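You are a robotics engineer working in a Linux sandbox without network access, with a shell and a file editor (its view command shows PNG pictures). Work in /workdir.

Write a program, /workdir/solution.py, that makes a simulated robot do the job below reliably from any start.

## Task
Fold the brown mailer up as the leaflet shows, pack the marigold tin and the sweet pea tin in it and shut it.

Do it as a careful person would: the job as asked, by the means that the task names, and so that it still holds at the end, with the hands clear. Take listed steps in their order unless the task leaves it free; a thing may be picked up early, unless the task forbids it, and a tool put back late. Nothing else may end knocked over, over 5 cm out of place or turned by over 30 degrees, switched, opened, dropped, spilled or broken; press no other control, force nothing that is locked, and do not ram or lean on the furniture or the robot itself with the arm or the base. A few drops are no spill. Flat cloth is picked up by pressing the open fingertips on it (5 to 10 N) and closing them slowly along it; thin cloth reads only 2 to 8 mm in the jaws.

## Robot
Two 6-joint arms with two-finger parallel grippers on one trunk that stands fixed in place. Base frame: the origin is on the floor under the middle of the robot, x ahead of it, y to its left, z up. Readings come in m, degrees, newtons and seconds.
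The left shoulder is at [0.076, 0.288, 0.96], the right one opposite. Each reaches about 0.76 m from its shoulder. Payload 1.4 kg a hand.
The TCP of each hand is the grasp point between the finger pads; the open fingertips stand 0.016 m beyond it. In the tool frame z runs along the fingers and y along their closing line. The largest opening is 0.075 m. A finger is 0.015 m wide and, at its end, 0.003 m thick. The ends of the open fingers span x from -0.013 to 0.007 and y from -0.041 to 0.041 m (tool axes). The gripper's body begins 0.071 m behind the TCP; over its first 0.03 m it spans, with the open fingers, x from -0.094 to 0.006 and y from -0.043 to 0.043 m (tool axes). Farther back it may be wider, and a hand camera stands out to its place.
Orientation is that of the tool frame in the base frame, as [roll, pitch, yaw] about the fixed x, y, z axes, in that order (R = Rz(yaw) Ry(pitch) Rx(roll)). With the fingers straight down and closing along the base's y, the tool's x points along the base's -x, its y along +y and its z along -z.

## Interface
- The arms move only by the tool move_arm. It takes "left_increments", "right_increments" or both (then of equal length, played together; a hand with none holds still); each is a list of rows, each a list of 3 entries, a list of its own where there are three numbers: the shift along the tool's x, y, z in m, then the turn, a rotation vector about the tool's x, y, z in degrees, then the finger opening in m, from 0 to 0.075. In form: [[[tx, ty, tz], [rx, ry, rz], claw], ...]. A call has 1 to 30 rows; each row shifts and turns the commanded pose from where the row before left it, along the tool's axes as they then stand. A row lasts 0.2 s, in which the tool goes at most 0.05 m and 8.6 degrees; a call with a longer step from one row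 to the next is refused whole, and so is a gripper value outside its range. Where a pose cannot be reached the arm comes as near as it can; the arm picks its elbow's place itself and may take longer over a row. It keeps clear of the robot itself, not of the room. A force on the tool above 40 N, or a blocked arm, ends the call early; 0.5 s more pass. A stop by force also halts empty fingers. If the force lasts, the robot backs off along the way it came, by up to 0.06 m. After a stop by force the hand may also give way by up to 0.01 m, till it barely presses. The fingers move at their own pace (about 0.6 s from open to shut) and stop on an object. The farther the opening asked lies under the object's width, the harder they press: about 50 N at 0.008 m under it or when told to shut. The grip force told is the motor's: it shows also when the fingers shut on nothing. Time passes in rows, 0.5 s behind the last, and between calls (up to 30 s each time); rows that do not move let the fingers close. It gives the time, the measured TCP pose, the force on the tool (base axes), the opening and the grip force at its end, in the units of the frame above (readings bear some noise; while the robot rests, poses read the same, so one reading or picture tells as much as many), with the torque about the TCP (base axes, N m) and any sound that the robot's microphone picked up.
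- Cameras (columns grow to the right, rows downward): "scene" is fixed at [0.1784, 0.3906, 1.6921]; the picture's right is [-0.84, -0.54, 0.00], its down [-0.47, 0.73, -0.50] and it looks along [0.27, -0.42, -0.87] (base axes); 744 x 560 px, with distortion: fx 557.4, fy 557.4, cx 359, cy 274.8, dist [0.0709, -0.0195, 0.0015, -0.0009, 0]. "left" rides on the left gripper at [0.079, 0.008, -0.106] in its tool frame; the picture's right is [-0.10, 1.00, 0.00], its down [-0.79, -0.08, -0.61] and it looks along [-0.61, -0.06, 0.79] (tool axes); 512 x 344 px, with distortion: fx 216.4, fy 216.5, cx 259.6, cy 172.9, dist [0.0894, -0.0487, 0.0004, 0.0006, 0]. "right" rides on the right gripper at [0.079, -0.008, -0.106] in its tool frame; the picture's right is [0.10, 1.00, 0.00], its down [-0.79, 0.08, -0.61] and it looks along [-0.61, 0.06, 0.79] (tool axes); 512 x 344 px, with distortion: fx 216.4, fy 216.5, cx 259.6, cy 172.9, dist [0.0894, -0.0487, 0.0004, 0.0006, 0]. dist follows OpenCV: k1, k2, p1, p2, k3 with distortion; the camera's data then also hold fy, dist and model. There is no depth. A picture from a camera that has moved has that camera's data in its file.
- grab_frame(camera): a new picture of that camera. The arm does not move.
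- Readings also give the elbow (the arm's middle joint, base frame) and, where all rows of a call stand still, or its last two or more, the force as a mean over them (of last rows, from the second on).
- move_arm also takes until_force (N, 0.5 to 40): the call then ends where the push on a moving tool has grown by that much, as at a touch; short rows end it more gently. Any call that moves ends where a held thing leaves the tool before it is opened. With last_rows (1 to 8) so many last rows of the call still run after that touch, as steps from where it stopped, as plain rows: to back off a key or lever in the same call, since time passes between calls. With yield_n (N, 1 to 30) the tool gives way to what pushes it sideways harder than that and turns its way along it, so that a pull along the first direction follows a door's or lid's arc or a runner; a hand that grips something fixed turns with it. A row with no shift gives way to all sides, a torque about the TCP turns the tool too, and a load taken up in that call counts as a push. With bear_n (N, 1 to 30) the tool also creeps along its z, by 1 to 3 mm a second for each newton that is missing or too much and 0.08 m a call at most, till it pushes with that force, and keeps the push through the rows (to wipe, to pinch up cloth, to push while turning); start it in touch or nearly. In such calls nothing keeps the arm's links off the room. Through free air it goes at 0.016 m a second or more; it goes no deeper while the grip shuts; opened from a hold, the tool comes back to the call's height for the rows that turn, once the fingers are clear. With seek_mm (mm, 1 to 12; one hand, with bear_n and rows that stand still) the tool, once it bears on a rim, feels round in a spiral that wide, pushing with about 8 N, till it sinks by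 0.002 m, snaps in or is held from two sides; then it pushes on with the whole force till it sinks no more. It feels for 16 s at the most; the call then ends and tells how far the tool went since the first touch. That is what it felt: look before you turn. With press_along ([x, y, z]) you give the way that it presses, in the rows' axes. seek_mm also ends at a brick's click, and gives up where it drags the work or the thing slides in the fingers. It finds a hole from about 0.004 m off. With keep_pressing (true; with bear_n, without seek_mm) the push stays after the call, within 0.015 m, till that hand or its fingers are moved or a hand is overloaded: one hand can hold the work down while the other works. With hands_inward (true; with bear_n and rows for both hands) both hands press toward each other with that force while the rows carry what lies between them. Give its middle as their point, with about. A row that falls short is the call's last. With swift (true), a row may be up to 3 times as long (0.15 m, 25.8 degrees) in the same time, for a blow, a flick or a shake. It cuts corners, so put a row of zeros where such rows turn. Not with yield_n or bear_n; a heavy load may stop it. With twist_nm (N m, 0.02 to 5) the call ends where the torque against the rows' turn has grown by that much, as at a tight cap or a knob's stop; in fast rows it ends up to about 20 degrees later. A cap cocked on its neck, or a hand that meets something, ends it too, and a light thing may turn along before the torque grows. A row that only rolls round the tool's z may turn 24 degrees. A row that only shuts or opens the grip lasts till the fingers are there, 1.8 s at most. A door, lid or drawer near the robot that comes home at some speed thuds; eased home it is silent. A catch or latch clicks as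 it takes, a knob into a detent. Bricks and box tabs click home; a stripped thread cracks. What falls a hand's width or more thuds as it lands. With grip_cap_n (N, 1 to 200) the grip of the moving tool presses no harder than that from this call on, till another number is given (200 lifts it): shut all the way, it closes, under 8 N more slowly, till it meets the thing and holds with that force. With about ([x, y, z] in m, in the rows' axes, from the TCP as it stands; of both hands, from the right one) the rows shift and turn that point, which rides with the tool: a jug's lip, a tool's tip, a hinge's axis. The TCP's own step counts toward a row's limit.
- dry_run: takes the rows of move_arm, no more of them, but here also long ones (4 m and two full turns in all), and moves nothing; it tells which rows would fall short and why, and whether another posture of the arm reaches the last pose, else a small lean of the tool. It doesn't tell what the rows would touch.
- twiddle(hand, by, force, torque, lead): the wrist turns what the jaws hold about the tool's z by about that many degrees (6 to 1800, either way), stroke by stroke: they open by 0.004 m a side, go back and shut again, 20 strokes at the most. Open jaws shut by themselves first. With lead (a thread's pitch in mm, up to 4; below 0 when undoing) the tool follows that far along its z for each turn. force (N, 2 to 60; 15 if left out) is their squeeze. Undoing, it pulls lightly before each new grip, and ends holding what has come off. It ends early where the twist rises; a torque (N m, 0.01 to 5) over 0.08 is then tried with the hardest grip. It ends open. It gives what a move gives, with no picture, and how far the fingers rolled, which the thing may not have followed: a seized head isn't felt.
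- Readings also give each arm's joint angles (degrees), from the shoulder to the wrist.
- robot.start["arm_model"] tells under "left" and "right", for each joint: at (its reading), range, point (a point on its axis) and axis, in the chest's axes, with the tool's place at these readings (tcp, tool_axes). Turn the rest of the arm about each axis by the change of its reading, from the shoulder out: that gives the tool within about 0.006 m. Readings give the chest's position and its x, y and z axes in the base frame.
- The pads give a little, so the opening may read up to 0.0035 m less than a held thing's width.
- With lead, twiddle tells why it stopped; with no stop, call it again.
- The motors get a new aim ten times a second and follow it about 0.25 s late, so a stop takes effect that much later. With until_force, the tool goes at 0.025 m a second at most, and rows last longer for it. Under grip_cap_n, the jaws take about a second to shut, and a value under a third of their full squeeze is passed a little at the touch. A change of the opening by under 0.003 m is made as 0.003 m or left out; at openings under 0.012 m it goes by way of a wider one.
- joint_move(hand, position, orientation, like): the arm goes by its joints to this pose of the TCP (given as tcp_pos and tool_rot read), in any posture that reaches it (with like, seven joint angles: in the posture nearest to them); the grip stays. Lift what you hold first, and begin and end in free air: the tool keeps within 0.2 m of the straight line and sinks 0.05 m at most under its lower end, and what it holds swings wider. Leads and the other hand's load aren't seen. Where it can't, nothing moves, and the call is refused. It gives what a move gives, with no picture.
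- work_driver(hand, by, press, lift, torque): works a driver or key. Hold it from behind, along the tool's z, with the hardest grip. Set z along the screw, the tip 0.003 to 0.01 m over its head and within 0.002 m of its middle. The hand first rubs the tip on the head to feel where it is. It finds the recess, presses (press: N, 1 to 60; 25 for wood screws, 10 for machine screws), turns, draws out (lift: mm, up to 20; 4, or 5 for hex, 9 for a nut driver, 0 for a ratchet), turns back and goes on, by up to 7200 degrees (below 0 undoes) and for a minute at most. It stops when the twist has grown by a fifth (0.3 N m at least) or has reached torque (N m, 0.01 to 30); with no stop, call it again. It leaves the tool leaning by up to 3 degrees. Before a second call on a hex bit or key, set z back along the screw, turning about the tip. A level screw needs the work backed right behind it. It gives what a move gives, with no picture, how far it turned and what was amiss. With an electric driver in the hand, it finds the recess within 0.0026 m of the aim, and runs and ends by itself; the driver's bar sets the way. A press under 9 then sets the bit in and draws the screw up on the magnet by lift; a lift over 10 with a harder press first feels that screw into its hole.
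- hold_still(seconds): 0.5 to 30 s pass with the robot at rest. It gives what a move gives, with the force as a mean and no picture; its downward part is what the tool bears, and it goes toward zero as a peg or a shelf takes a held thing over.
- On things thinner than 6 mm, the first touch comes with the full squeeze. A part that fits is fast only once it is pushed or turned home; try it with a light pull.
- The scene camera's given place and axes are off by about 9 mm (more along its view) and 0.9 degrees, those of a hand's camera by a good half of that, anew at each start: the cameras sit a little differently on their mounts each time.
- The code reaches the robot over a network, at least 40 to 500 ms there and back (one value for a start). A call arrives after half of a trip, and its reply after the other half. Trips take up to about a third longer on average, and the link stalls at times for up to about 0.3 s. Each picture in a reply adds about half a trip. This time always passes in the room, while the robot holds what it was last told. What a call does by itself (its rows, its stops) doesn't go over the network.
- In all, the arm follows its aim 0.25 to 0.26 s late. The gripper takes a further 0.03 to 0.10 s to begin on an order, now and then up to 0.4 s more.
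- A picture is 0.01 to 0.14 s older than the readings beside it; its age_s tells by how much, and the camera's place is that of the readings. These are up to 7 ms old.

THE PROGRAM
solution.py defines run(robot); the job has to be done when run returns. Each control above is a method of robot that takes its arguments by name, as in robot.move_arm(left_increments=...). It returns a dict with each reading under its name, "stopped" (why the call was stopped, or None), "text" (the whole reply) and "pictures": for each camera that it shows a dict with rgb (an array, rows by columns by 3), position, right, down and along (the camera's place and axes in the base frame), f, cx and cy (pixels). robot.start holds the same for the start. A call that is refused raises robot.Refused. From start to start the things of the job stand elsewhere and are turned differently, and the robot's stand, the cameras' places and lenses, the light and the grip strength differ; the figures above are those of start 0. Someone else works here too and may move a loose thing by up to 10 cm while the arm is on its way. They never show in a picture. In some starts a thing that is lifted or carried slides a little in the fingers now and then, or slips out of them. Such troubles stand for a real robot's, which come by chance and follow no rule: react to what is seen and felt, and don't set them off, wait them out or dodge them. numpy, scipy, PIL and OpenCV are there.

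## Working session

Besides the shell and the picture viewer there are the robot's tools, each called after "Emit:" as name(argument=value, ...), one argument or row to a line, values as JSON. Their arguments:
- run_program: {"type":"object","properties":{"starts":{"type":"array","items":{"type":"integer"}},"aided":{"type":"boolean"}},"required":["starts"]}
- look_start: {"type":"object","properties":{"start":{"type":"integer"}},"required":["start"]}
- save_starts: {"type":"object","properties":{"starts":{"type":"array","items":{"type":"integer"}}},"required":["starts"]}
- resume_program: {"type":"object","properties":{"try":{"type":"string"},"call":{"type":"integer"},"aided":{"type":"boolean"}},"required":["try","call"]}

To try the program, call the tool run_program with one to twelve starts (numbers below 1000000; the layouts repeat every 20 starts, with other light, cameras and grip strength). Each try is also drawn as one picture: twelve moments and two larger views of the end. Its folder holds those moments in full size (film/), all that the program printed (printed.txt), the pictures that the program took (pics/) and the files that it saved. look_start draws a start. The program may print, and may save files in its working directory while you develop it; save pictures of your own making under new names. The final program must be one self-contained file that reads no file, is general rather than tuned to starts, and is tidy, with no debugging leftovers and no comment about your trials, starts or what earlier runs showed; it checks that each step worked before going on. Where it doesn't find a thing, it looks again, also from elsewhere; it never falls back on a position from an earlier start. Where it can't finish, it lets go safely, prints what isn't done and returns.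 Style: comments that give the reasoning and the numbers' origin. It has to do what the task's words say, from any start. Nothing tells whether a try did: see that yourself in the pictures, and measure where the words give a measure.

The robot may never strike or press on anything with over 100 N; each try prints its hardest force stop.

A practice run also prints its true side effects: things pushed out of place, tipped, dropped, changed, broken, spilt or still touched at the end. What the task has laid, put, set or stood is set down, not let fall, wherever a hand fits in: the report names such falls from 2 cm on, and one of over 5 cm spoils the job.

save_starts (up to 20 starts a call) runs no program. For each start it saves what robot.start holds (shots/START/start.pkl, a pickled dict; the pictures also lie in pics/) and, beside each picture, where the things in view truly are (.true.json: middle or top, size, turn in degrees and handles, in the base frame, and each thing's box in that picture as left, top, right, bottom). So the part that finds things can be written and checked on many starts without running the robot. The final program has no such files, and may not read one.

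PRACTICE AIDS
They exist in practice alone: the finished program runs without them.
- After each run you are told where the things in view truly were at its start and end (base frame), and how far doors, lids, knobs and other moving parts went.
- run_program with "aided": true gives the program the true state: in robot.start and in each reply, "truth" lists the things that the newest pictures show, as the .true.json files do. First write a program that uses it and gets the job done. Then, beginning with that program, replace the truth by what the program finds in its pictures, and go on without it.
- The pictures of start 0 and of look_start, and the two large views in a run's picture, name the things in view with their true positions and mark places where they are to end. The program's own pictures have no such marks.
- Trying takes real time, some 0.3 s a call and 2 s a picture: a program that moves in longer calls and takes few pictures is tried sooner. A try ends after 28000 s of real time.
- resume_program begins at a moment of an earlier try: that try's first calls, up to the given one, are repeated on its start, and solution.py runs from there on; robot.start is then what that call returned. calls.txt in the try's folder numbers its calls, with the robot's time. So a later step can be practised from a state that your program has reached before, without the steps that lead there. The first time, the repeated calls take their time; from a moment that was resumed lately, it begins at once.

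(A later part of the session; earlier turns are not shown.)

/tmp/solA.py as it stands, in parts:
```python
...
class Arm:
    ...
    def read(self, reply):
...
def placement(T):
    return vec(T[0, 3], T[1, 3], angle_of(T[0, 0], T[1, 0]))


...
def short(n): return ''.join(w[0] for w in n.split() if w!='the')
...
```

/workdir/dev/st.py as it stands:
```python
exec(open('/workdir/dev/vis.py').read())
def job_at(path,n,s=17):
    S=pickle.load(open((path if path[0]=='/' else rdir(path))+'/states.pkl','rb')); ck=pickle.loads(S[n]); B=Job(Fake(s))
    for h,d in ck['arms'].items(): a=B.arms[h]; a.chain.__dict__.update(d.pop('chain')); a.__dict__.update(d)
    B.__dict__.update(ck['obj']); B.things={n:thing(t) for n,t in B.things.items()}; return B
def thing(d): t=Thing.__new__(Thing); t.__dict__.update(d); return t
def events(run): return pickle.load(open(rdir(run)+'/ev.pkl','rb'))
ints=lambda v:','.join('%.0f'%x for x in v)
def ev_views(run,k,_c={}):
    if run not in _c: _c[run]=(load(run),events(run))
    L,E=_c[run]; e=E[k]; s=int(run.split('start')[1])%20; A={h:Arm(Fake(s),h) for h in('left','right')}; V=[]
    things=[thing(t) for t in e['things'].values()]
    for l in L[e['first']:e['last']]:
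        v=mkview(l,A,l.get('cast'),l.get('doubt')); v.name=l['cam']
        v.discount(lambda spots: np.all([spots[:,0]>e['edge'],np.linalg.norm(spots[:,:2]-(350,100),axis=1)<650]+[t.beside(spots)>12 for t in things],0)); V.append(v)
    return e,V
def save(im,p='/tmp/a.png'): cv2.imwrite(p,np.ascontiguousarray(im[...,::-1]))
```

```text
truly, at the end (base frame, m): brown mailer middle [0.61, 0.174, 0.741], turned -72.0 degrees; marigold tin middle [0.411, -0.24, 0.764], turned -61.0 degrees; brown mailer inside top [0.614, 0.176, 0.742], turned -72.0 degrees; sweet pea tin middle [0.488, -0.19, 0.764], turned -53.0 degrees; brown mailer left inner wall middle [0.558, 0.333, 0.748], turned to 15.4 degrees (shut 90.0, open 0.0); brown mailer left front ear middle [0.506, 0.252, 0.754], turned to 0.0 degrees (shut 90.0, open 0.0); brown mailer left wall top middle [0.566, 0.308, 0.741], turned to 0.4 degrees (shut 90.0, open 0.0); brown mailer left lid wing middle [0.608, 0.276, 0.845], turned to 0.1 degrees (shut 90.0, open 0.0); seed tin board middle [0.449, -0.215, 0.745], turned -57.0 degrees; brown mailer left outer wall middle [0.575, 0.281, 0.741], turned to 0.1 degrees (shut 90.0, open 0.0); brown mailer left back ear middle [0.639, 0.291, 0.768], turned to -40.7 degrees (shut 90.0, open 0.0)
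truly, parts that move: brown mailer left front ear turns from 90 (shut) to 0 (open) degrees: -0 at the start, -0 to 0.1 on the way, 0 at the end; brown mailer left inner wall turns from 90 (shut) to 0 (open) degrees: 0 at the start, -0.3 to 40.7 on the way, 15.4 at the end; brown mailer front wall turns from 90 (shut) to 0 (open) degrees: 0 at the start, 0 to 60.8 on the way, 32.3 at the end; brown mailer left wall top turns from 90 (shut) to 0 (open) degrees: 0 at the start, 0 to 13.8 on the way, 0.4 at the end; brown mailer left outer wall turns from 90 (shut) to 0 (open) degrees: -0 at the start, -0.1 to 0.1 on the way, 0.1 at the end; brown mailer left back ear turns from 90 (shut) to 0 (open) degrees: 0 at the start, -76.2 to 0.2 on the way, -40.7 at the end; brown mailer right front ear turns from 90 (shut) to 0 (open) degrees: -0 at the start, -0 to 0.4 on the way, 0.4 at the end; brown mailer right outer wall turns from 90 (shut) to 0 (open) degrees: -0 at the start, -0.1 to 0.5 on the way, 0.1 at the end
STOP 8 attempts to raise the front wall have failed 498 calls, cpu 967 again: {'plif': 2, 'pff': 3, 'rfw': 8} help 0

start 124: the program ran to its end; ended at 813 s after 284 calls; force stops 1, the hardest at 40 N; side effects: none; picture: runs/098_start124/film.png
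truly, at the start (base frame, m): brown mailer middle [0.36, 0.143, 0.741], turned -116.0 degrees; marigold tin middle [0.485, -0.129, 0.764], turned 65.0 degrees; brown mailer inside top [0.363, 0.141, 0.742], turned -116.0 degrees; sweet pea tin middle [0.399, -0.095, 0.764], turned 73.0 degrees; brown mailer front wall middle [0.289, 0.178, 0.741], turned to 0.0 degrees (shut 90.0, open 0.0); brown mailer right front ear middle [0.242, 0.082, 0.741], turned to -0.0 degrees (shut 90.0, open 0.0); brown mailer right outer wall middle [0.31, 0.043, 0.741], turned to -0.0 degrees (shut 90.0, open 0.0); brown mailer left front ear middle [0.337, 0.273, 0.741], turned to -0.0 degrees (shut 90.0, open 0.0); brown mailer right wall top middle [0.297, 0.018, 0.741], turned to 0.0 degrees (shut 90.0, open 0.0); brown mailer back wall middle [0.431, 0.108, 0.741], turned to -0.0 degrees (shut 90.0, open 0.0); brown mailer left outer wall middle [0.409, 0.244, 0.741], turned to -0.0 degrees (shut 90.0, open 0.0); brown mailer right inner wall middle [0.285, -0.007, 0.741], turned to 0.0 degrees (shut 90.0, open 0.0); brown mailer right back ear middle [0.382, 0.013, 0.741], turned to 0.0 degrees (shut 90.0, open 0.0); brown mailer left wall top middle [0.422, 0.269, 0.741], turned to 0.0 degrees (shut 90.0, open 0.0); brown mailer left back ear middle [0.477, 0.204, 0.741], turned to 0.0 degrees (shut 90.0, open 0.0); brown mailer left inner wall middle [0.434, 0.294, 0.741], turned to 0.0 degrees (shut 90.0, open 0.0)
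truly, at the end (base frame, m): brown mailer middle [0.36, 0.14, 0.741], turned -117.0 degrees; marigold tin middle [0.485, -0.129, 0.764], turned 65.0 degrees; brown mailer inside top [0.363, 0.138, 0.742], turned -117.0 degrees; sweet pea tin middle [0.399, -0.095, 0.764], turned 73.0 degrees; brown mailer left front ear middle [0.339, 0.27, 0.748], turned to 0.4 degrees (shut 90.0, open 0.0); brown mailer left inner wall middle [0.435, 0.29, 0.747], turned to 13.4 degrees (shut 90.0, open 0.0); brown mailer left wall top middle [0.422, 0.266, 0.741], turned to -0.0 degrees (shut 90.0, open 0.0); brown mailer left outer wall middle [0.41, 0.24, 0.741], turned to 0.3 degrees (shut 90.0, open 0.0); brown mailer front wall middle [0.29, 0.175, 0.748], turned to 16.8 degrees (shut 90.0, open 0.0); brown mailer left back ear middle [0.477, 0.201, 0.741], turned to 0.2 degrees (shut 90.0, open 0.0)
truly, parts that move: brown mailer front wall turns from 90 (shut) to 0 (open) degrees: 0 at the start, 0 to 43.9 on the way, 16.8 at the end; brown mailer right front ear turns from 90 (shut) to 0 (open) degrees: -0 at the start, -0 to 0.2 on the way, 0.2 at the end; brown mailer right outer wall turns from 90 (shut) to 0 (open) degrees: -0 at the start, -0.1 to 0.7 on the way, 0.7 at the end; brown mailer left front ear turns from 90 (shut) to 0 (open) degrees: -0 at the start, -0 to 0.4 on the way, 0.4 at the end; brown mailer right wall top turns from 90 (shut) to 0 (open) degrees: 0 at the start, -0.6 to 13.7 on the way, -0 at the end; brown mailer back wall turns from 90 (shut) to 0 (open) degrees: -0 at the start, -0 to -0 on the way, 0 at the end; brown mailer left outer wall turns from 90 (shut) to 0 (open) degrees: -0 at the start, -0.1 to 0.3 on the way, 0.3 at the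 end; brown mailer right inner wall turns from 90 (shut) to 0 (open) degrees: 0 at the start, -0.4 to 45.5 on the way, 17.6 at the end
STOP 8 attempts to prise the tuck flap have failed 284 calls, cpu 212 again: {'prif': 2, 'pff': 3, 'ptf': 8} help 0

start 125: the program ran to its end; ended at 2666 s after 965 calls; force stops 1, the hardest at 40 N; side effects: none; picture: runs/098_start125/film.png
truly, at the start (base frame, m): brown mailer middle [0.336, 0.158, 0.741], turned -87.0 degrees; marigold tin middle [0.469, -0.187, 0.764], turned 33.0 degrees; brown mailer inside top [0.34, 0.158, 0.742], turned -87.0 degrees; sweet pea tin middle [0.414, -0.113, 0.764], turned 41.0 degrees; brown mailer front wall middle [0.257, 0.153, 0.741], turned to 0.0 degrees (shut 90.0, open 0.0); brown mailer left front ear middle [0.252, 0.26, 0.741], turned to -0.0 degrees (shut 90.0, open 0.0); brown mailer left outer wall middle [0.329, 0.269, 0.741], turned to -0.0 degrees (shut 90.0, open 0.0); brown mailer back wall middle [0.415, 0.162, 0.741], turned to -0.0 degrees (shut 90.0, open 0.0); brown mailer right front ear middle [0.264, 0.047, 0.741], turned to -0.0 degrees (shut 90.0, open 0.0); brown mailer right outer wall middle [0.342, 0.046, 0.741], turned to -0.0 degrees (shut 90.0, open 0.0); brown mailer left wall top middle [0.328, 0.298, 0.741], turned to 0.0 degrees (shut 90.0, open 0.0); brown mailer left back ear middle [0.408, 0.269, 0.741], turned to 0.0 degrees (shut 90.0, open 0.0); brown mailer right wall top middle [0.344, 0.018, 0.741], turned to 0.0 degrees (shut 90.0, open 0.0); brown mailer left inner wall middle [0.326, 0.325, 0.741], turned to 0.0 degrees (shut 90.0, open 0.0); brown mailer right back ear middle [0.42, 0.056, 0.741],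 turned to 0.0 degrees (shut 90.0, open 0.0); brown mailer right inner wall middle [0.346, -0.01, 0.741], turned to 0.0 degrees (shut 90.0, open 0.0)
truly, at the end (base frame, m): brown mailer right wall top middle [0.272, 0.147, 0.793], turned to 88.0 degrees (shut 90.0, open 0.0); brown mailer right outer wall middle [0.27, 0.149, 0.767], turned to 89.5 degrees (shut 90.0, open 0.0); brown mailer right lid wing middle [0.278, 0.142, 0.772], turned to 96.2 degrees (shut 90.0, open 0.0); brown mailer front wall middle [0.368, 0.124, 0.767], turned to 89.7 degrees (shut 90.0, open 0.0); brown mailer tuck flap middle [0.367, 0.122, 0.766], turned to 88.0 degrees (shut 90.0, open 0.0)
truly, parts that move: brown mailer front wall turns from 90 (shut) to 0 (open) degrees: 0 at the start, 0 to 163.1 on the way, 89.7 at the end; brown mailer left front ear turns from 90 (shut) to 0 (open) degrees: -0 at the start, -72.6 to 162.9 on the way, 89.5 at the end; brown mailer left outer wall turns from 90 (shut) to 0 (open) degrees: -0 at the start, -0 to 90.5 on the way, 89.5 at the end; brown mailer back wall turns from 90 (shut) to 0 (open) degrees: -0 at the start, -0 to 162.7 on the way, 90.8 at the end; brown mailer right front ear turns from 90 (shut) to 0 (open) degrees: -0 at the start, -72.6 to 162.4 on the way, 89.5 at the end; brown mailer right outer wall turns from 90 (shut) to 0 (open) degrees: -0 at the start, -0.1 to 90.5 on the way, 89.5 at the end; brown mailer left wall top turns from 90 (shut) to 0 (open) degrees: 0 at the start, 0 to 101.6 on the way, 88.7 at the end; brown mailer left back ear turns from 90 (shut) to 0 (open) degrees: 0 at the start, -72.7 to 172 on the way, 89.5 at the end
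DONE 965 calls, cpu 485 again: {'pff': 2, 'rfw': 2} help 0

start 126: the program ran to its end; ended at 3160 s after 1181 calls; force stops 0; side effects: none; picture: runs/098_start126/film.png
truly, at the start (base frame, m): brown mailer middle [0.439, 0.224, 0.741], turned -109.0 degrees; marigold tin middle [0.476, -0.135, 0.764], turned -60.0 degrees; brown mailer inside top [0.443, 0.223, 0.742], turned -109.0 degrees; sweet pea tin middle [0.551, -0.083, 0.764], turned -51.0 degrees; brown mailer front wall middle [0.364, 0.25, 0.741], turned to 0.0 degrees (shut 90.0, open 0.0); brown mailer right front ear middle [0.33, 0.149, 0.741], turned to -0.0 degrees (shut 90.0, open 0.0); brown mailer left front ear middle [0.401, 0.35, 0.741], turned to -0.0 degrees (shut 90.0, open 0.0); brown mailer right outer wall middle [0.402, 0.118, 0.741], turned to -0.0 degrees (shut 90.0, open 0.0); brown mailer right wall top middle [0.393, 0.091, 0.741], turned to 0.0 degrees (shut 90.0, open 0.0); brown mailer left outer wall middle [0.476, 0.33, 0.741], turned to -0.0 degrees (shut 90.0, open 0.0); brown mailer right inner wall middle [0.384, 0.065, 0.741], turned to 0.0 degrees (shut 90.0, open 0.0); brown mailer left wall top middle [0.485, 0.356, 0.741], turned to 0.0 degrees (shut 90.0, open 0.0); brown mailer back wall middle [0.514, 0.198, 0.741], turned to -0.0 degrees (shut 90.0, open 0.0); brown mailer right back ear middle [0.477, 0.098, 0.741], turned to 0.0 degrees (shut 90.0, open 0.0); brown mailer left inner wall middle [0.494, 0.383, 0.741], turned to 0.0 degrees (shut 90.0, open 0.0); brown mailer left back ear middle [0.548, 0.299, 0.741], turned to 0.0 degrees (shut 90.0, open 0.0)
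truly, at the end (base frame, m): 
truly, parts that move: brown mailer front wall turns from 90 (shut) to 0 (open) degrees: 0 at the start, 0 to 158.4 on the way, 89.2 at the end; brown mailer right front ear turns from 90 (shut) to 0 (open) degrees: -0 at the start, -59.1 to 156 on the way, 89.5 at the end; brown mailer left front ear turns from 90 (shut) to 0 (open) degrees: -0 at the start, -59.1 to 165.5 on the way, 89.5 at the end; brown mailer right outer wall turns from 90 (shut) to 0 (open) degrees: -0 at the start, -0.1 to 90.5 on the way, 89.5 at the end; brown mailer right wall top turns from 90 (shut) to 0 (open) degrees: 0 at the start, -0.8 to 91.1 on the way, 87.8 at the end; brown mailer left outer wall turns from 90 (shut) to 0 (open) degrees: -0 at the start, -0.1 to 90.5 on the way, 89.5 at the end; brown mailer right inner wall turns from 90 (shut) to 0 (open) degrees: 0 at the start, -0.5 to 101 on the way, 91.7 at the end; brown mailer left wall top turns from 90 (shut) to 0 (open) degrees: 0 at the start, 0 to 100.7 on the way, 87.6 at the end
DONE 1181 calls, cpu 516 again: {'prif': 2, 'pff': 2, 'sbw': 4} help 0

start 127: the program ran to its end; ended at 2606 s after 942 calls; force stops 0; side effects: none; picture: runs/098_start127/film.png
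truly, at the start (base frame, m): brown mailer middle [0.374, 0.243, 0.741], turned -101.0 degrees; marigold tin middle [0.401, -0.098, 0.764], turned -158.0 degrees; brown mailer inside top [0.378, 0.242, 0.742], turned -101.0 degrees; sweet pea tin middle [0.442, -0.181, 0.764], turned -150.0 degrees; brown mailer front wall middle [0.296, 0.258, 0.741], turned to 0.0 degrees (shut 90.0, open 0.0); brown mailer right front ear middle [0.276, 0.153, 0.741], turned to -0.0 degrees (shut 90.0, open 0.0); brown mailer left front ear middle [0.318, 0.362, 0.741], turned to -0.0 degrees (shut 90.0, open 0.0); brown mailer right outer wall middle [0.352, 0.133, 0.741], turned to -0.0 degrees (shut 90.0, open 0.0); brown mailer left outer wall middle [0.395, 0.352, 0.741], turned to -0.0 degrees (shut 90.0, open 0.0); brown mailer back wall middle [0.452, 0.227, 0.741], turned to -0.0 degrees (shut 90.0, open 0.0); brown mailer right wall top middle [0.346, 0.105, 0.741], turned to 0.0 degrees (shut 90.0, open 0.0); brown mailer left wall top middle [0.401, 0.38, 0.741], turned to 0.0 degrees (shut 90.0, open 0.0); brown mailer right inner wall middle [0.341, 0.078, 0.741], turned to 0.0 degrees (shut 90.0, open 0.0); brown mailer right back ear middle [0.429, 0.123, 0.741], turned to 0.0 degrees (shut 90.0, open 0.0); brown mailer left back ear middle [0.471, 0.332, 0.741], turned to 0.0 degrees (shut 90.0, open 0.0); brown mailer left inner wall middle [0.406, 0.407, 0.741], turned to 0.0 degrees (shut 90.0, open 0.0)
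truly, at the end (base frame, m): brown mailer left wall top middle [0.323, 0.147, 0.793], turned to 88.2 degrees (shut 90.0, open 0.0); brown mailer left outer wall middle [0.323, 0.149, 0.767], turned to 89.5 degrees (shut 90.0, open 0.0); brown mailer left inner wall middle [0.324, 0.144, 0.768], turned to 91.5 degrees (shut 90.0, open 0.0); brown mailer left lid wing middle [0.324, 0.138, 0.772], turned to 97.4 degrees (shut 90.0, open 0.0); seed tin board middle [0.421, -0.139, 0.745], turned -154.0 degrees
truly, parts that move: brown mailer front wall turns from 90 (shut) to 0 (open) degrees: 0 at the start, 0 to 162.5 on the way, 89.2 at the end; brown mailer right front ear turns from 90 (shut) to 0 (open) degrees: -0 at the start, -72.3 to 159.7 on the way, 89.5 at the end; brown mailer left front ear turns from 90 (shut) to 0 (open) degrees: -0 at the start, -72.3 to 172 on the way, 89.5 at the end; brown mailer right outer wall turns from 90 (shut) to 0 (open) degrees: -0 at the start, -0.1 to 90.5 on the way, 89.5 at the end; brown mailer left outer wall turns from 90 (shut) to 0 (open) degrees: -0 at the start, -0.1 to 90.5 on the way, 89.5 at the end; brown mailer back wall turns from 90 (shut) to 0 (open) degrees: -0 at the start, -0 to 164.2 on the way, 91.3 at the end; brown mailer right wall top turns from 90 (shut) to 0 (open) degrees: 0 at the start, -0.7 to 101 on the way, 88.3 at the end; brown mailer left wall top turns from 90 (shut) to 0 (open) degrees: 0 at the start, 0 to 103.2 on the way, 88.2 at the end
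DONE 942 calls, cpu 420 again: {'prif': 2} help 0

start 128: the program ran to its end; ended at 1807 s after 624 calls; force stops 0; side effects: none; picture: runs/098_start128/film.png
truly, at the start (base frame, m): brown mailer middle [0.313, 0.146, 0.741], turned -103.0 degrees; marigold tin middle [0.413, -0.23, 0.764], turned -54.0 degrees; brown mailer inside top [0.316, 0.146, 0.742], turned -103.0 degrees; sweet pea tin middle [0.484, -0.171, 0.764], turned -46.0 degrees; brown mailer front wall middle [0.235, 0.164, 0.741], turned to 0.0 degrees (shut 90.0, open 0.0); brown mailer back wall middle [0.39, 0.129, 0.741], turned to -0.0 degrees (shut 90.0, open 0.0); brown mailer right outer wall middle [0.288, 0.037, 0.741], turned to -0.0 degrees (shut 90.0, open 0.0); brown mailer right front ear middle [0.213, 0.06, 0.741], turned to -0.0 degrees (shut 90.0, open 0.0); brown mailer right back ear middle [0.365, 0.025, 0.741], turned to 0.0 degrees (shut 90.0, open 0.0); brown mailer left outer wall middle [0.337, 0.256, 0.741], turned to -0.0 degrees (shut 90.0, open 0.0); brown mailer right wall top middle [0.282, 0.01, 0.741], turned to 0.0 degrees (shut 90.0, open 0.0); brown mailer left front ear middle [0.26, 0.268, 0.741], turned to -0.0 degrees (shut 90.0, open 0.0); brown mailer left back ear middle [0.412, 0.233, 0.741], turned to 0.0 degrees (shut 90.0, open 0.0); brown mailer left wall top middle [0.344, 0.283, 0.741], turned to 0.0 degrees (shut 90.0, open 0.0); brown mailer right inner wall middle [0.275, -0.018, 0.741], turned to 0.0 degrees (shut 90.0, open 0.0); brown mailer lid middle [0.467, 0.112, 0.741], turned to -0.0 degrees (shut 90.0, open 0.0)
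truly, at the end (base frame, m): brown mailer middle [0.327, 0.074, 0.741], turned 86.0 degrees; marigold tin middle [0.413, -0.23, 0.764], turned -54.0 degrees; brown mailer inside top [0.323, 0.074, 0.742], turned 86.0 degrees; sweet pea tin middle [0.484, -0.171, 0.764], turned -46.0 degrees; brown mailer right inner wall middle [0.339, 0.241, 0.747], turned to 12.9 degrees (shut 90.0, open 0.0); brown mailer right lid wing middle [0.249, 0.177, 0.842], turned to 0.1 degrees (shut 90.0, open 0.0); brown mailer right wall top middle [0.337, 0.214, 0.741], turned to 0.3 degrees (shut 90.0, open 0.0); brown mailer right outer wall middle [0.335, 0.186, 0.741], turned to 0.1 degrees (shut 90.0, open 0.0); brown mailer right back ear middle [0.294, 0.165, 0.771], turned to 78.6 degrees (shut 90.0, open 0.0); brown mailer right front ear middle [0.372, 0.157, 0.771], turned to 83.9 degrees (shut 90.0, open 0.0); seed tin board middle [0.449, -0.2, 0.745], turned -50.0 degrees; new plum jam jar middle [0.63, 0.83, 0.896], turned -10.0 degrees; brown mailer tuck flap middle [0.243, 0.08, 0.905], turned to 67.0 degrees (shut 90.0, open 0.0)
truly, parts that move: brown mailer front wall turns from 90 (shut) to 0 (open) degrees: 0 at the start, 0 to 147.9 on the way, 71.7 at the end; brown mailer back wall turns from 90 (shut) to 0 (open) degrees: -0 at the start, -0.1 to 163.6 on the way, 72.4 at the end; brown mailer right outer wall turns from 90 (shut) to 0 (open) degrees: -0 at the start, -0.1 to 0.6 on the way, 0.1 at the end; brown mailer right front ear turns from 90 (shut) to 0 (open) degrees: -0 at the start, -23.6 to 157.3 on the way, 83.9 at the end; brown mailer right back ear turns from 90 (shut) to 0 (open) degrees: 0 at the start, -74.1 to 153 on the way, 78.6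 at the end; brown mailer left outer wall turns from 90 (shut) to 0 (open) degrees: -0 at the start, -0.1 to 0.6 on the way, 0.5 at the end; brown mailer right wall top turns from 90 (shut) to 0 (open) degrees: 0 at the start, -0.3 to 0.6 on the way, 0.3 at the end; brown mailer left front ear turns from 90 (shut) to 0 (open) degrees: -0 at the start, -23.6 to 164.6 on the way, 85.2 at the end
STOP 8 attempts to square the back wall have failed 624 calls, cpu 495 again: {'plif': 2, 'ptf': 2, 'rfw': 3, 'sbw': 8} help 0

start 129: the program ran to its end; ended at 3384 s after 1137 calls; force stops 1, the hardest at 40 N; side effects: none; picture: runs/098_start129/film.png
truly, at the start (base frame, m): brown mailer middle [0.31, 0.165, 0.741], turned -95.0 degrees; marigold tin middle [0.437, -0.232, 0.764], turned 49.0 degrees; brown mailer inside top [0.314, 0.165, 0.742], turned -95.0 degrees; sweet pea tin middle [0.363, -0.178, 0.764], turned 58.0 degrees; brown mailer back wall middle [0.39, 0.159, 0.741], turned to -0.0 degrees (shut 90.0, open 0.0); brown mailer left back ear middle [0.397, 0.265, 0.741], turned to 0.0 degrees (shut 90.0, open 0.0); brown mailer lid middle [0.468, 0.152, 0.741], turned to -0.0 degrees (shut 90.0, open 0.0); brown mailer left outer wall middle [0.319, 0.277, 0.741], turned to -0.0 degrees (shut 90.0, open 0.0); brown mailer left lid wing middle [0.477, 0.248, 0.741], turned to 0.0 degrees (shut 90.0, open 0.0); brown mailer left wall top middle [0.322, 0.305, 0.741], turned to 0.0 degrees (shut 90.0, open 0.0); brown mailer right back ear middle [0.379, 0.052, 0.741], turned to 0.0 degrees (shut 90.0, open 0.0); brown mailer left inner wall middle [0.324, 0.333, 0.741], turned to 0.0 degrees (shut 90.0, open 0.0); brown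 mailer front wall middle [0.231, 0.171, 0.741], turned to 0.0 degrees (shut 90.0, open 0.0); brown mailer left front ear middle [0.241, 0.278, 0.741], turned to -0.0 degrees (shut 90.0, open 0.0); brown mailer right lid wing middle [0.462, 0.056, 0.741], turned to 0.0 degrees (shut 90.0, open 0.0); brown mailer right outer wall middle [0.301, 0.053, 0.741], turned to -0.0 degrees (shut 90.0, open 0.0)
truly, at the end (base frame, m): seed tin board middle [0.4, -0.205, 0.745], turned 53.0 degrees; brown mailer right wall top middle [0.298, 0.152, 0.793], turned to 87.8 degrees (shut 90.0, open 0.0); brown mailer right outer wall middle [0.297, 0.154, 0.767], turned to 89.5 degrees (shut 90.0, open 0.0); brown mailer right lid wing middle [0.305, 0.147, 0.772], turned to 98.0 degrees (shut 90.0, open 0.0); brown mailer front wall middle [0.395, 0.13, 0.767], turned to 89.5 degrees (shut 90.0, open 0.0); brown mailer tuck flap middle [0.394, 0.128, 0.766], turned to 88.2 degrees (shut 90.0, open 0.0)
truly, parts that move: brown mailer back wall turns from 90 (shut) to 0 (open) degrees: -0 at the start, -0.1 to 162.9 on the way, 91 at the end; brown mailer left back ear turns from 90 (shut) to 0 (open) degrees: 0 at the start, -73.4 to 167.3 on the way, 89.5 at the end; brown mailer lid turns from 90 (shut) to 0 (open) degrees: -0 at the start, -54.8 to 91.3 on the way, 91.3 at the end; brown mailer left outer wall turns from 90 (shut) to 0 (open) degrees: -0 at the start, -0 to 90.5 on the way, 89.5 at the end; brown mailer left lid wing turns from 90 (shut) to 0 (open) degrees: 0 at the start, 0 to 172 on the way, 97.6 at the end; brown mailer left wall top turns from 90 (shut) to 0 (open) degrees: 0 at the start, -0.2 to 102 on the way, 87.7 at the end; brown mailer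 right back ear turns from 90 (shut) to 0 (open) degrees: 0 at the start, -73.4 to 159.7 on the way, 89.5 at the end; brown mailer left inner wall turns from 90 (shut) to 0 (open) degrees: 0 at the start, -0.5 to 101.6 on the way, 91.7 at the end
DONE 1137 calls, cpu 659 again: {'pff': 2, 'flfei': 2, 'flw': 2, 'frw': 3, 'sl': 2} help 0

start 134: the program ran to its end; ended at 3117 s after 1108 calls; force stops 1, the hardest at 40 N; side effects: none; picture: runs/098_start134/film.png
truly, at the start (base frame, m): brown mailer middle [0.327, 0.211, 0.741], turned -87.0 degrees; marigold tin middle [0.34, -0.239, 0.764], turned -46.0 degrees; brown mailer inside top [0.331, 0.211, 0.742], turned -87.0 degrees; sweet pea tin middle [0.402, -0.171, 0.764], turned -38.0 degrees; brown mailer back wall middle [0.406, 0.215, 0.741], turned to -0.0 degrees (shut 90.0, open 0.0); brown mailer left outer wall middle [0.321, 0.323, 0.741], turned to -0.0 degrees (shut 90.0, open 0.0); brown mailer left back ear middle [0.399, 0.321, 0.741], turned to 0.0 degrees (shut 90.0, open 0.0); brown mailer left wall top middle [0.32, 0.351, 0.741], turned to 0.0 degrees (shut 90.0, open 0.0); brown mailer front wall middle [0.247, 0.208, 0.741], turned to 0.0 degrees (shut 90.0, open 0.0); brown mailer left front ear middle [0.244, 0.314, 0.741], turned to -0.0 degrees (shut 90.0, open 0.0); brown mailer left inner wall middle [0.319, 0.379, 0.741], turned to 0.0 degrees (shut 90.0, open 0.0); brown mailer lid middle [0.484, 0.219, 0.741], turned to -0.0 degrees (shut 90.0, open 0.0); brown mailer left lid wing middle [0.482, 0.315, 0.741], turned to 0.0 degrees (shut 90.0, open 0.0); brown mailer right outer wall middle [0.332, 0.099, 0.741], turned to -0.0 degrees (shut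 90.0, open 0.0); brown mailer right back ear middle [0.409, 0.108, 0.741], turned to 0.0 degrees (shut 90.0, open 0.0); brown mailer right front ear middle [0.254, 0.101, 0.741], turned to -0.0 degrees (shut 90.0, open 0.0)
truly, at the end (base frame, m): seed tin board middle [0.371, -0.205, 0.745], turned -42.0 degrees; new plum jam jar middle [0.58, 0.83, 0.896], turned -10.0 degrees; yellow t-shirt middle [0.66, -0.356, 0.768], its own corners (two of the hem, then the upper outer ends) [[0.597, -0.338, 0.742], [0.626, -0.425, 0.742], [0.656, -0.452, 0.741], [0.616, -0.274, 0.741]], the middle of its top edge [0.76, -0.377, 0.742], 20% lying open
truly, parts that move: brown mailer back wall turns from 90 (shut) to 0 (open) degrees: -0 at the start, -0.1 to 162.3 on the way, 91.3 at the end; brown mailer left outer wall turns from 90 (shut) to 0 (open) degrees: -0 at the start, -0.1 to 90.5 on the way, 89.5 at the end; brown mailer left back ear turns from 90 (shut) to 0 (open) degrees: 0 at the start, -69.8 to 170 on the way, 89.5 at the end; brown mailer left wall top turns from 90 (shut) to 0 (open) degrees: 0 at the start, 0 to 102.7 on the way, 87.6 at the end; brown mailer front wall turns from 90 (shut) to 0 (open) degrees: 0 at the start, 0 to 162.9 on the way, 89.2 at the end; brown mailer left front ear turns from 90 (shut) to 0 (open) degrees: -0 at the start, -73.2 to 166.3 on the way, 89.5 at the end; brown mailer left inner wall turns from 90 (shut) to 0 (open) degrees: 0 at the start, -0.5 to 108.7 on the way, 91.9 at the end; brown mailer lid turns from 90 (shut) to 0 (open) degrees: -0 at the start, -54.1 to 91 on the way, 91 at the end
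DONE 1108 calls, cpu 573 again: {'sbw': 2, 'flw': 4, 'frw': 2} help 0

start 137: the program ran to its end; ended at 3098 s after 1087 calls; force stops 0; side effects: none; picture: runs/098_start137/film.png
truly, at the start (base frame, m): brown mailer middle [0.356, 0.076, 0.741], turned -77.0 degrees; marigold tin middle [0.4, -0.254, 0.764], turned -82.0 degrees; brown mailer inside top [0.36, 0.076, 0.742], turned -77.0 degrees; sweet pea tin middle [0.49, -0.235, 0.764], turned -74.0 degrees; brown mailer front wall middle [0.279, 0.058, 0.741], turned to 0.0 degrees (shut 90.0, open 0.0); seed tin board middle [0.445, -0.244, 0.745], turned -78.0 degrees; brown mailer right front ear middle [0.304, -0.046, 0.741], turned to -0.0 degrees (shut 90.0, open 0.0); brown mailer left front ear middle [0.256, 0.162, 0.741], turned to -0.0 degrees (shut 90.0, open 0.0); brown mailer right outer wall middle [0.381, -0.034, 0.741], turned to -0.0 degrees (shut 90.0, open 0.0); brown mailer left outer wall middle [0.331, 0.185, 0.741], turned to -0.0 degrees (shut 90.0, open 0.0); brown mailer right wall top middle [0.388, -0.061, 0.741], turned to 0.0 degrees (shut 90.0, open 0.0); brown mailer right inner wall middle [0.394, -0.088, 0.741], turned to 0.0 degrees (shut 90.0, open 0.0); brown mailer back wall middle [0.434, 0.094, 0.741], turned to -0.0 degrees (shut 90.0, open 0.0); brown mailer left wall top middle [0.324, 0.212, 0.741], turned to 0.0 degrees (shut 90.0, open 0.0); brown mailer right back ear middle [0.456, -0.011, 0.741], turned to 0.0 degrees (shut 90.0, open 0.0); brown mailer left inner wall middle [0.318, 0.239, 0.741], turned to 0.0 degrees (shut 90.0, open 0.0)
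truly, at the end (base frame, m): seed tin board middle [0.445, -0.244, 0.745], turned -78.0 degrees
truly, parts that move: brown mailer front wall turns from 90 (shut) to 0 (open) degrees: 0 at the start, 0 to 163 on the way, 89.6 at the end; brown mailer right front ear turns from 90 (shut) to 0 (open) degrees: -0 at the start, -72.9 to 158.2 on the way, 89.5 at the end; brown mailer left front ear turns from 90 (shut) to 0 (open) degrees: -0 at the start, -72.9 to 162.7 on the way, 89.5 at the end; brown mailer right outer wall turns from 90 (shut) to 0 (open) degrees: -0 at the start, -0.1 to 90.5 on the way, 89.5 at the end; brown mailer left outer wall turns from 90 (shut) to 0 (open) degrees: -0 at the start, -0.1 to 90.5 on the way, 89.5 at the end; brown mailer right wall top turns from 90 (shut) to 0 (open) degrees: 0 at the start, 0 to 103.4 on the way, 90.2 at the end; brown mailer right inner wall turns from 90 (shut) to 0 (open) degrees: 0 at the start, -0.4 to 108.4 on the way, 90.2 at the end; brown mailer back wall turns from 90 (shut) to 0 (open) degrees: -0 at the start, -0 to 158.7 on the way, 90.9 at the end
DONE 1087 calls, cpu 672 again: {'ptf': 2, 'flw': 2, 'sl': 3} help 0
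```

```bash
cd /workdir; for s in 120 123 124 128; do echo "== $s"; cat runs/098_start$s/story.txt | cut -c1-420; done
```

```text
== 120

survey 68 379,119,-60 edge 261 l 879,44,0 mt 530,-299,0 spt 468,-231,0 b 497,-265,-138 scene 4
68 plif ;to 375,180,-75 ;l 0 ;2 0.97 slid16 ;l 0 ;4 0.97 li=9
108 prif ;l 0 ;6 0.97 ri=10
132 pff ;l 6 ;8 0.97 f=13
157 ptf ;to 375,60,0 ;l 0 ;11 0.96 slid17 ;l 24 ;13 0.97
205 ptf ;l 24 ;15 0.96
233 ptf ;to 375,60,0 ;l 0 ;18 0.93 slid39 ;l 0 ;20 0.92 t=18
273 rbw ;to 375,60,0 ;l 0 ;23 0.91 slid17 ;l 10 ;26 0.86 b=95 rbe=-41 lbe=-41
326 rfw ;r 20~12 ;aim 27 0.00/85 46 ;! the box is not where it was ['begin', 'begin', 'aim_at_box'] ;28 0.76* l=5 slid60
347 rfw ;r 10~12 ;aim 29 0.02/67 27 ;! the box is not where it was ['begin', 'begin', 'aim_at_box'] ;30 0.88
360 rfw ;r 10~12 ;aim 31 0.02/66 27 ;! the box is not where it was ['begin', 'begin', 'aim_at_box'] ;32 0.89
373 rfw ;r 10~12 ;aim 33 0.02/66 27 ;! the box is not where it was ['begin', 'begin', 'aim_at_box'] ;34 0.88
386 rfw ;! there is no place for the box where the arms can work on it ['arrange', 'bring_to_hand', 'best_place'] ;35 0.89
393 rfw ;! there is no place for the box where the arms can work on it ['arrange', 'bring_to_hand', 'best_place'] ;36 0.90
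400 rfw ;! there is no place for the box where the arms can work on it ['arrange', 'bring_to_hand', 'best_place'] ;37 0.89
407 rfw ;! there is no place for the box where the arms can work on it ['arrange', 'bring_to_hand', 'best_place'] ;38 0.89
STOP 8 attempts to raise the front wall have failed
== 123

survey 74 390,164,-120 edge 255 l 887,255,16 mt 411,-230,0 spt 489,-182,0 b 450,-210,124 scene 4
74 plif ;l 0 ;1 0.96 li=8
98 plif ;l 0 ;3 0.96 li=16
122 prif ;l 0 ;5 0.94 ri=12
144 pff ;l 0 ;7 0.95
167 pff ;l 0 ;9 0.95
187 pff ;to 375,120,15 ;l 0 ;12 0.91 slid25 ;l 0 ;14 0.90 f=14
232 ptf ;l 12 ;16 0.94 t=15
256 rbw ;to 375,30,0 ;l 0 ;19 0.91 slid19 ;to 375,30,0 ;l 0 ;22 0.88 ;to 375,30,0 ;l 0 ;25 0.89 ;to 375,30,0 ;l 0 ;28 0.89 slid32 ;l 10 ;31 0.81 b=95 rbe=-41 lbe=-39
371 rfw ;! there is no place for the box where the arms can work on it ['arrange', 'bring_to_hand', 'best_place'] ;32 0.88
378 rfw ;to 450,240,-30 ;l 30~12 ;34 0.88 b=91 slid16 ;r 0~12 ;37 0.77 f=31 slid23
419 rfw ;to 475,90,-60 ;l 10 ;39 0.83 ;to 475,150,-45 ;l 10 ;41 0.79 ;r 10 ;aim 42 0.02/164 160 ;! the box is not where it was ['begin', 'begin', 'aim_at_box'] ;43 0.74 b=101 slid17
463 rfw ;! there is no place for the box where the arms can work on it ['arrange', 'bring_to_hand', 'best_place'] ;44 0.77 l=4
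470 rfw ;! there is no place for the box where the arms can work on it ['arrange', 'bring_to_hand', 'best_place'] ;45 0.77
477 rfw ;! there is no place for the box where the arms can work on it ['arrange', 'bring_to_hand', 'best_place'] ;46 0.77
484 rfw ;! there is no place for the box where the arms can work on it ['arrange', 'bring_to_hand', 'best_place'] ;47 0.77
491 rfw ;! there is no place for the box where the arms can work on it ['arrange', 'bring_to_hand', 'best_place'] ;48 0.78
STOP 8 attempts to raise the front wall have failed
== 124

survey 83 363,140,-117 edge 216 l 773,-27,-18 mt 483,-132,0 spt 397,-100,0 b 440,-118,-111 scene 4
83 plif ;l 0 ;1 0.96 li=12
110 prif ;l 6 ;3 0.97 ri=8
133 prif ;l 6 ;5 0.96 ri=16
158 pff ;l 0 ;7 0.97
181 pff ;l 0 ;! the left arm stopped: stopped in row 1 (left hand): the force on the tool passed its limit at 40 N (the readin ['prise', 'play', 'move'] ;9 0.97
205 pff ;to 400,180,15 ;l 0 ;11 0.96 f=15
228 ptf ;to 400,180,15 ;to 400,180,15 ;to 400,180,15 ;! no hand can slide the box ['arrange', 'bring_to_hand', 'slide_toward'] ;12 0.96
235 ptf ;to 400,180,15 ;to 400,180,15 ;to 400,180,15 ;! no hand can slide the box ['arrange', 'bring_to_hand', 'slide_toward'] ;13 0.96
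242 ptf ;to 400,180,15 ;to 400,180,15 ;to 400,180,15 ;! no hand can slide the box ['arrange', 'bring_to_hand', 'slide_toward'] ;14 0.96
249 ptf ;to 400,180,15 ;to 400,180,15 ;to 400,180,15 ;! no hand can slide the box ['arrange', 'bring_to_hand', 'slide_toward'] ;15 0.95
256 ptf ;to 400,180,15 ;to 400,180,15 ;to 400,180,15 ;! no hand can slide the box ['arrange', 'bring_to_hand', 'slide_toward'] ;16 0.95
263 ptf ;to 400,180,15 ;to 400,180,15 ;to 400,180,15 ;! no hand can slide the box ['arrange', 'bring_to_hand', 'slide_toward'] ;17 0.95
270 ptf ;to 400,180,15 ;to 400,180,15 ;to 400,180,15 ;! no hand can slide the box ['arrange', 'bring_to_hand', 'slide_toward'] ;18 0.96
277 ptf ;to 400,180,15 ;to 400,180,15 ;to 400,180,15 ;! no hand can slide the box ['arrange', 'bring_to_hand', 'slide_toward'] ;19 0.96
STOP 8 attempts to prise the tuck flap have failed
== 128

survey 80 309,158,-100 edge 206 l 843,101,-6 mt 427,-212,0 spt 497,-150,0 b 460,-183,134 scene 4
80 plif ;l 0 ;1 0.95 li=7
104 plif ;l 0 ;3 0.95 li=13
124 prif ;l 12 ;5 0.95 ri=13
149 pff ;to 325,90,0 ;l 0 ;8 0.95 ;l 6 ;10 0.93 f=11
192 ptf ;l 0 ;12 0.94 t=7
215 ptf ;l 0 ;14 0.94 t=18
239 rbw ;to 325,90,0 ;l 0 ;17 0.94 ;to 325,90,0 ;l 0 ;20 0.93 slid34 ;l 10 ;23 0.84 b=89 rbe=-39 lbe=-38
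310 rfw ;r 0 ;aim 24 0.78/99 19 ;aim 25 0.05/81 63 ;! the box is not where it was ['begin', 'begin', 'aim_at_box'] ;26 0.87 f=7 t=50 rbe=-28 lbe=-31 li=22 slid22
329 rfw ;r 0~12 ;! there is no free way for the left hand ['begin', 'begin', 'come'] ;27 0.90 li=12
336 rfw ;to 350,270,-15 ;r 0~12 ;29 0.86 b=82 ;r 0~12 ;aim 30 0.73/145 17 ;aim 31 0.54/129 13 ;32 0.87 f=84 t=70 rfe=-9 lfe=-9
383 flbei ;to 325,90,-90 ;l 0 ;34 0.88 rbe=-37 ;l 5 ;37 0.88 lbe=87
425 flfei ;to 325,90,-120 ;r 0 ;39 0.84 ;l 0 ;42 0.85 f=74 lfe=85
468 frbei ;to 325,90,-90 ;r 0 ;44 0.88 f=84 ;r 5 ;47 0.87 b=71 rbe=79
512 frfei ;to 325,90,90 ;l 0 ;49 0.90 ;to 325,90,90 ;r 10 ;51 0.85 ;l 0 ;54 0.89 f=72 rfe=84
568 sbw ;! there is no place for the box where the arms can work on it ['arrange', 'bring_to_hand', 'best_place'] ;55 0.85
575 sbw ;! there is no place for the box where the arms can work on it ['arrange', 'bring_to_hand', 'best_place'] ;56 0.85
582 sbw ;! there is no place for the box where the arms can work on it ['arrange', 'bring_to_hand', 'best_place'] ;57 0.85
589 sbw ;! there is no place for the box where the arms can work on it ['arrange', 'bring_to_hand', 'best_place'] ;58 0.85
596 sbw ;! there is no place for the box where the arms can work on it ['arrange', 'bring_to_hand', 'best_place'] ;59 0.85
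603 sbw ;! there is no place for the box where the arms can work on it ['arrange', 'bring_to_hand', 'best_place'] ;60 0.85
610 sbw ;! there is no place for the box where the arms can work on it ['arrange', 'bring_to_hand', 'best_place'] ;61 0.85
617 sbw ;! there is no place for the box where the arms can work on it ['arrange', 'bring_to_hand', 'best_place'] ;62 0.84
STOP 8 attempts to square the back wall have failed
```

```bash
cd /workdir; cat src/l_watch.py; python3 - <<'E'
exec(open('/workdir/dev/st.py').read())
for run,ks in (('098_start120',range(21,32)),('098_start123',range(26,45)),('098_start128',range(20,33))):
    E=events(run); print(run)
    for k in ks: e=E[k]; print('',k,e['kind'][0],e['n'],ints(placement(e['got'][0])),'%.2f/%d'%tuple(e['agree']),' '.join('%s%.0f'%(short(n),a) for n,a in e['got'][1].items() if n in('back','lid','tuck','front')) if e['kind']!='aim' else '',end=' |')
    print()
E
```

```text
# ---- Looking ----


def sightings(arm, target, distances):
    """Tool poses that have the target above the fingers in the hand's picture: from all round, in all rolls."""
    camera = arm.mount @ pose(0 * Z, turn(X, 18))
    axes = np.array([turn(Z, way) @ turn(Y, 180 - slant) @ turn(Z, roll)
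                     for way in range(0, 360, 30) for slant in (10, 27, 44) for roll in range(0, 360, 30)])
    return np.concatenate([pose(target - distance * axes[:, :, 2], axes) @ inverse(camera) for distance in distances])


class Watcher(Bench):
    """Takes the pictures, and keeps what is known of the box up to date."""

    def __init__(self, robot):
        super().__init__(robot)
        self.scene, self.casts = camera_pose(robot.start["pictures"]["scene"]), defaultdict(list)
        self.doubts = dict(scene=(15, 1.5), left=(15, 4), right=(15, 4))      # in mm and degrees, till calibrated
        self.locked = {}        # the folds that the latched side walls hold

    def look(self, camera):
        picture, arm = self.robot.grab_frame(camera=camera)["pictures"][camera], self.arms.get(camera)
        if arm:     # the picture comes with a fresher reading of the arm's pose
            arm.q = arm.chain.solve(camera_pose(picture) @ inverse(arm.given_mount), arm.q)[0]
        parts = [BEAM_POINTS] + [part for each in self.arms.values() for part in each.parts(each is not arm)]
        shot = picture, arm.pose() @ arm.mount if arm else self.scene, self.doubts[camera], parts
        casts = self.casts[camera]
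        if len(casts) < 5:      # one view may show too little bare table, so the middle one of five tells the cast
            casts.append(View(*shot).cast)
        view = View(*shot, sorted(casts)[(len(casts) - 1) // 2])
        view.name = camera
        view.discount(self.bare)
        return view

    def bare(self, spots):
        """Which spots at the table's height are sure to be bare table: near its middle, and clear of all things."""
        on_table = (spots[:, 0] > self.edge) & (np.linalg.norm(spots[:, :2] - (350, 100), axis=1) < 650)
        return np.all([on_table] + [thing.beside(spots) > 12 for thing in self.things.values()], 0)

    def look_at(self, target, arms=None, distances=(300, 370, 450), liking=lambda arm, poses: 0, room=35):
        """Takes a picture from the best of the poses in reach: near, liked, and not far from where the arm is."""
        choices = []
        for arm in arms or self.arms.values():
            poses = sightings(arm, target, distances)
            slack = arm.slack(poses)
            usable = (slack > 2) & ((poses @ arm.mount)[:, 0, 3] > 150)       # further back, the beam is in the picture
            poses, slack = poses[usable], slack[usable]
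            far = np.linalg.norm((poses @ arm.mount)[:, :3, 3] - target, axis=1)
            way = abs(arm.chain.rough(poses)[0] - arm.aim) @ vec(1, 1, 1, 0.5, 0.5, 0.2)
            merits = np.minimum(slack, 8) - far / 20 - way / 40 + liking(arm, poses)
            choices += [(merit, arm, T) for merit, T in zip(merits, poses)]
        rooms, stops = {arm: self.room_for(arm, 75) for arm in self.arms.values()}, 0
        for _, arm, T in sorted(choices, key=lambda choice: -choice[0]):
            if stops < 3 and rooms[arm](T) > room and apply(T, HAND_CORNERS)[:, 2].min() > TABLE + 50:
                try:
                    self.travel(arm, T, 75)
                    return arm, self.look(arm.hand)
                except Trouble as trouble:
                    stops += not isinstance(trouble, NoWay)
        raise Trouble("no hand can get a view")

    def look_round(self, shape, points, views):
        """One more view of these points of the box: from where they are least hidden, and well off the views so far."""
        target = (points.min(0) + points.max(0)) / 2

        def liking(arm, poses):
            eyes, which = np.unique(np.round((poses @ arm.mount)[:, :3, 3]), axis=0, return_inverse=True)
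            shown = np.array([1 - (shape.hits(eye, points) < -1.2).any(0).mean() for eye in eyes])
            near = cdist(eyes - target, [view.camera[:3, 3] - target for view in views] + [Z], "cosine").min(1)
            return (25 * shown + np.minimum(np.degrees(np.arccos(1 - near)), 55) / 3)[which]

        return self.look_at(target, None, (260, 320, 400), liking)[1]

    def inspect(self):
        """Finds out how the box lies and is folded: as it was, or as one of the guesses has it, or in between."""
        self.angles = {**{name: 0 for guess in self.guesses for name in guess}, **self.angles}
        changes = {name: abs(angle - self.angles[name]) for guess in self.guesses[:1] for name, angle in guess.items()}
        worked = {name for name, change in changes.items() if change > 14 or change == max(changes.values())}
        states = [Shape(self.box, {**self.angles, **guess, **self.locked}) for guess in [*self.guesses, {}]]
        shown = [k for k, name in enumerate(NAMES) if name in worked or not worked]
        points, views = states[0].points[np.isin(EDGE_PANEL[states[0].used], shown)], []
        for coarse in (None, NEARBY, ANYWHERE):
            for _ in range(2):
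                views.append(self.look_round(states[0], points[::len(points) // 40 + 1], views))
                self.park(self.arms[views[-1].name])
            views.append(self.look("scene"))
            box = max([self.box, *self.trail], key=lambda box: Shape(box, states[0].angles).score(views))
            estimates = [estimate(Shape(box, state.angles), views, worked, self.locked, coarse) for state in states]
            _, shape, fitted = max(estimates, key=itemgetter(0))
            if agreement(shape, fitted)[0] > 0.55:
                self.box, self.angles, self.guesses, self.trail = shape.box, {**shape.angles, **self.locked}, [], []
                return
            worked, views = set(self.angles), views[-3:]
        raise Trouble("the pictures do not show how the box stands")

    def aim_at_box(self, grip):
        """A hand is some mm from where it is read, so its own camera tells best where the box is for it."""
        doubt = [5, 5, 2] + [2 if name in self.angles and name not in self.locked else 1e-3 for name in HINGES]
        expected, view = Shape(self.box, self.angles), self.look(grip.arm.hand)
        shape, _, (fitted,) = fit(expected, [view], doubt, (16, 12, 8, 5, 3, 2, 2))
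        share, count = agreement(shape, [fitted])
        if share > 0.42:
            spot = apply(shape.box, grip.stroke.keys[2].frame[:3, 3])
            self.box, grip.seen = shape.box, pose(apply(view.camera @ inverse(fitted.camera), spot) - spot) @ shape.box
        elif count > 40:        # the hands will have to keep clear of it wherever it may be now
            self.trail, self.box = [self.box], located(expected, [view, self.look("scene")], NEARBY).box
            raise Trouble("the box is not where it was")
098_start120
 21 a 274 371,82,-10 0.94/127  | 22 a 278 373,83,-11 0.95/191  | 23 i 286 373,66,-5 0.91/743 f13 t19 | 24 a 294 371,67,-6 0.97/117  | 25 a 298 370,65,-5 0.90/78  | 26 i 319 373,64,-6 0.86/704 f12 b95 l-2 t16 | 27 a 328 367,26,2 0.00/85  | 28 i 332 356,21,-17 0.76/1703 f12 b96 l5 t15 | 29 a 349 349,-4,-17 0.02/67  | 30 i 353 347,-2,-17 0.88/837 f12 b96 l4 t15 | 31 a 362 340,-28,-17 0.02/66  |
098_start123
 26 a 317 373,121,-31 0.95/195  | 27 a 321 372,122,-32 0.88/208  | 28 i 329 369,44,-10 0.89/771 f14 t16 | 29 a 337 366,46,-10 0.93/116  | 30 a 341 364,44,-10 0.87/97  | 31 i 362 369,41,-11 0.81/360 f14 b95 l-1 t15 | 32 i 371 369,43,-11 0.88/828 f13 b95 l-1 t15 | 33 a 379 372,39,-10 0.79/188  | 34 i 386 441,225,-30 0.88/909 f13 b91 l0 t18 | 35 a 396 439,225,-30 0.83/102  | 36 a 400 441,226,-29 0.79/93  | 37 i 411 449,246,-27 0.77/786 f31 b90 l-0 t18 | 38 a 420 449,247,-27 0.68/284  | 39 i 427 479,95,-60 0.83/1000 f32 b90 l1 t17 | 40 a 435 480,95,-60 0.74/246  | 41 i 442 473,146,-46 0.79/876 f31 b88 l0 t19 | 42 a 452 617,185,-65 0.02/164  | 43 i 456 611,185,-70 0.74/898 f31 b101 l4 t19 | 44 i 463 612,186,-70 0.77/930 f31 b101 l4 t19 |
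098_start128
 20 i 273 311,106,-9 0.93/556 f12 t20 | 21 a 281 311,108,-10 0.87/144  | 22 a 285 309,107,-10 0.79/103  | 23 i 303 313,107,-10 0.84/600 f9 b89 l-2 t16 | 24 a 312 306,124,-11 0.78/98  | 25 a 316 316,186,-13 0.05/80  | 26 i 320 321,206,-11 0.87/623 f7 b86 l3 t50 | 27 i 329 320,205,-11 0.90/839 f6 b87 l1 t50 | 28 a 337 319,205,-11 0.82/179  | 29 i 344 343,261,-15 0.86/818 f6 b82 l1 t50 | 30 a 356 341,276,-13 0.73/144  | 31 a 361 341,289,-13 0.54/129  | 32 i 375 343,299,-13 0.87/781 f84 b82 l1 t70 |
```

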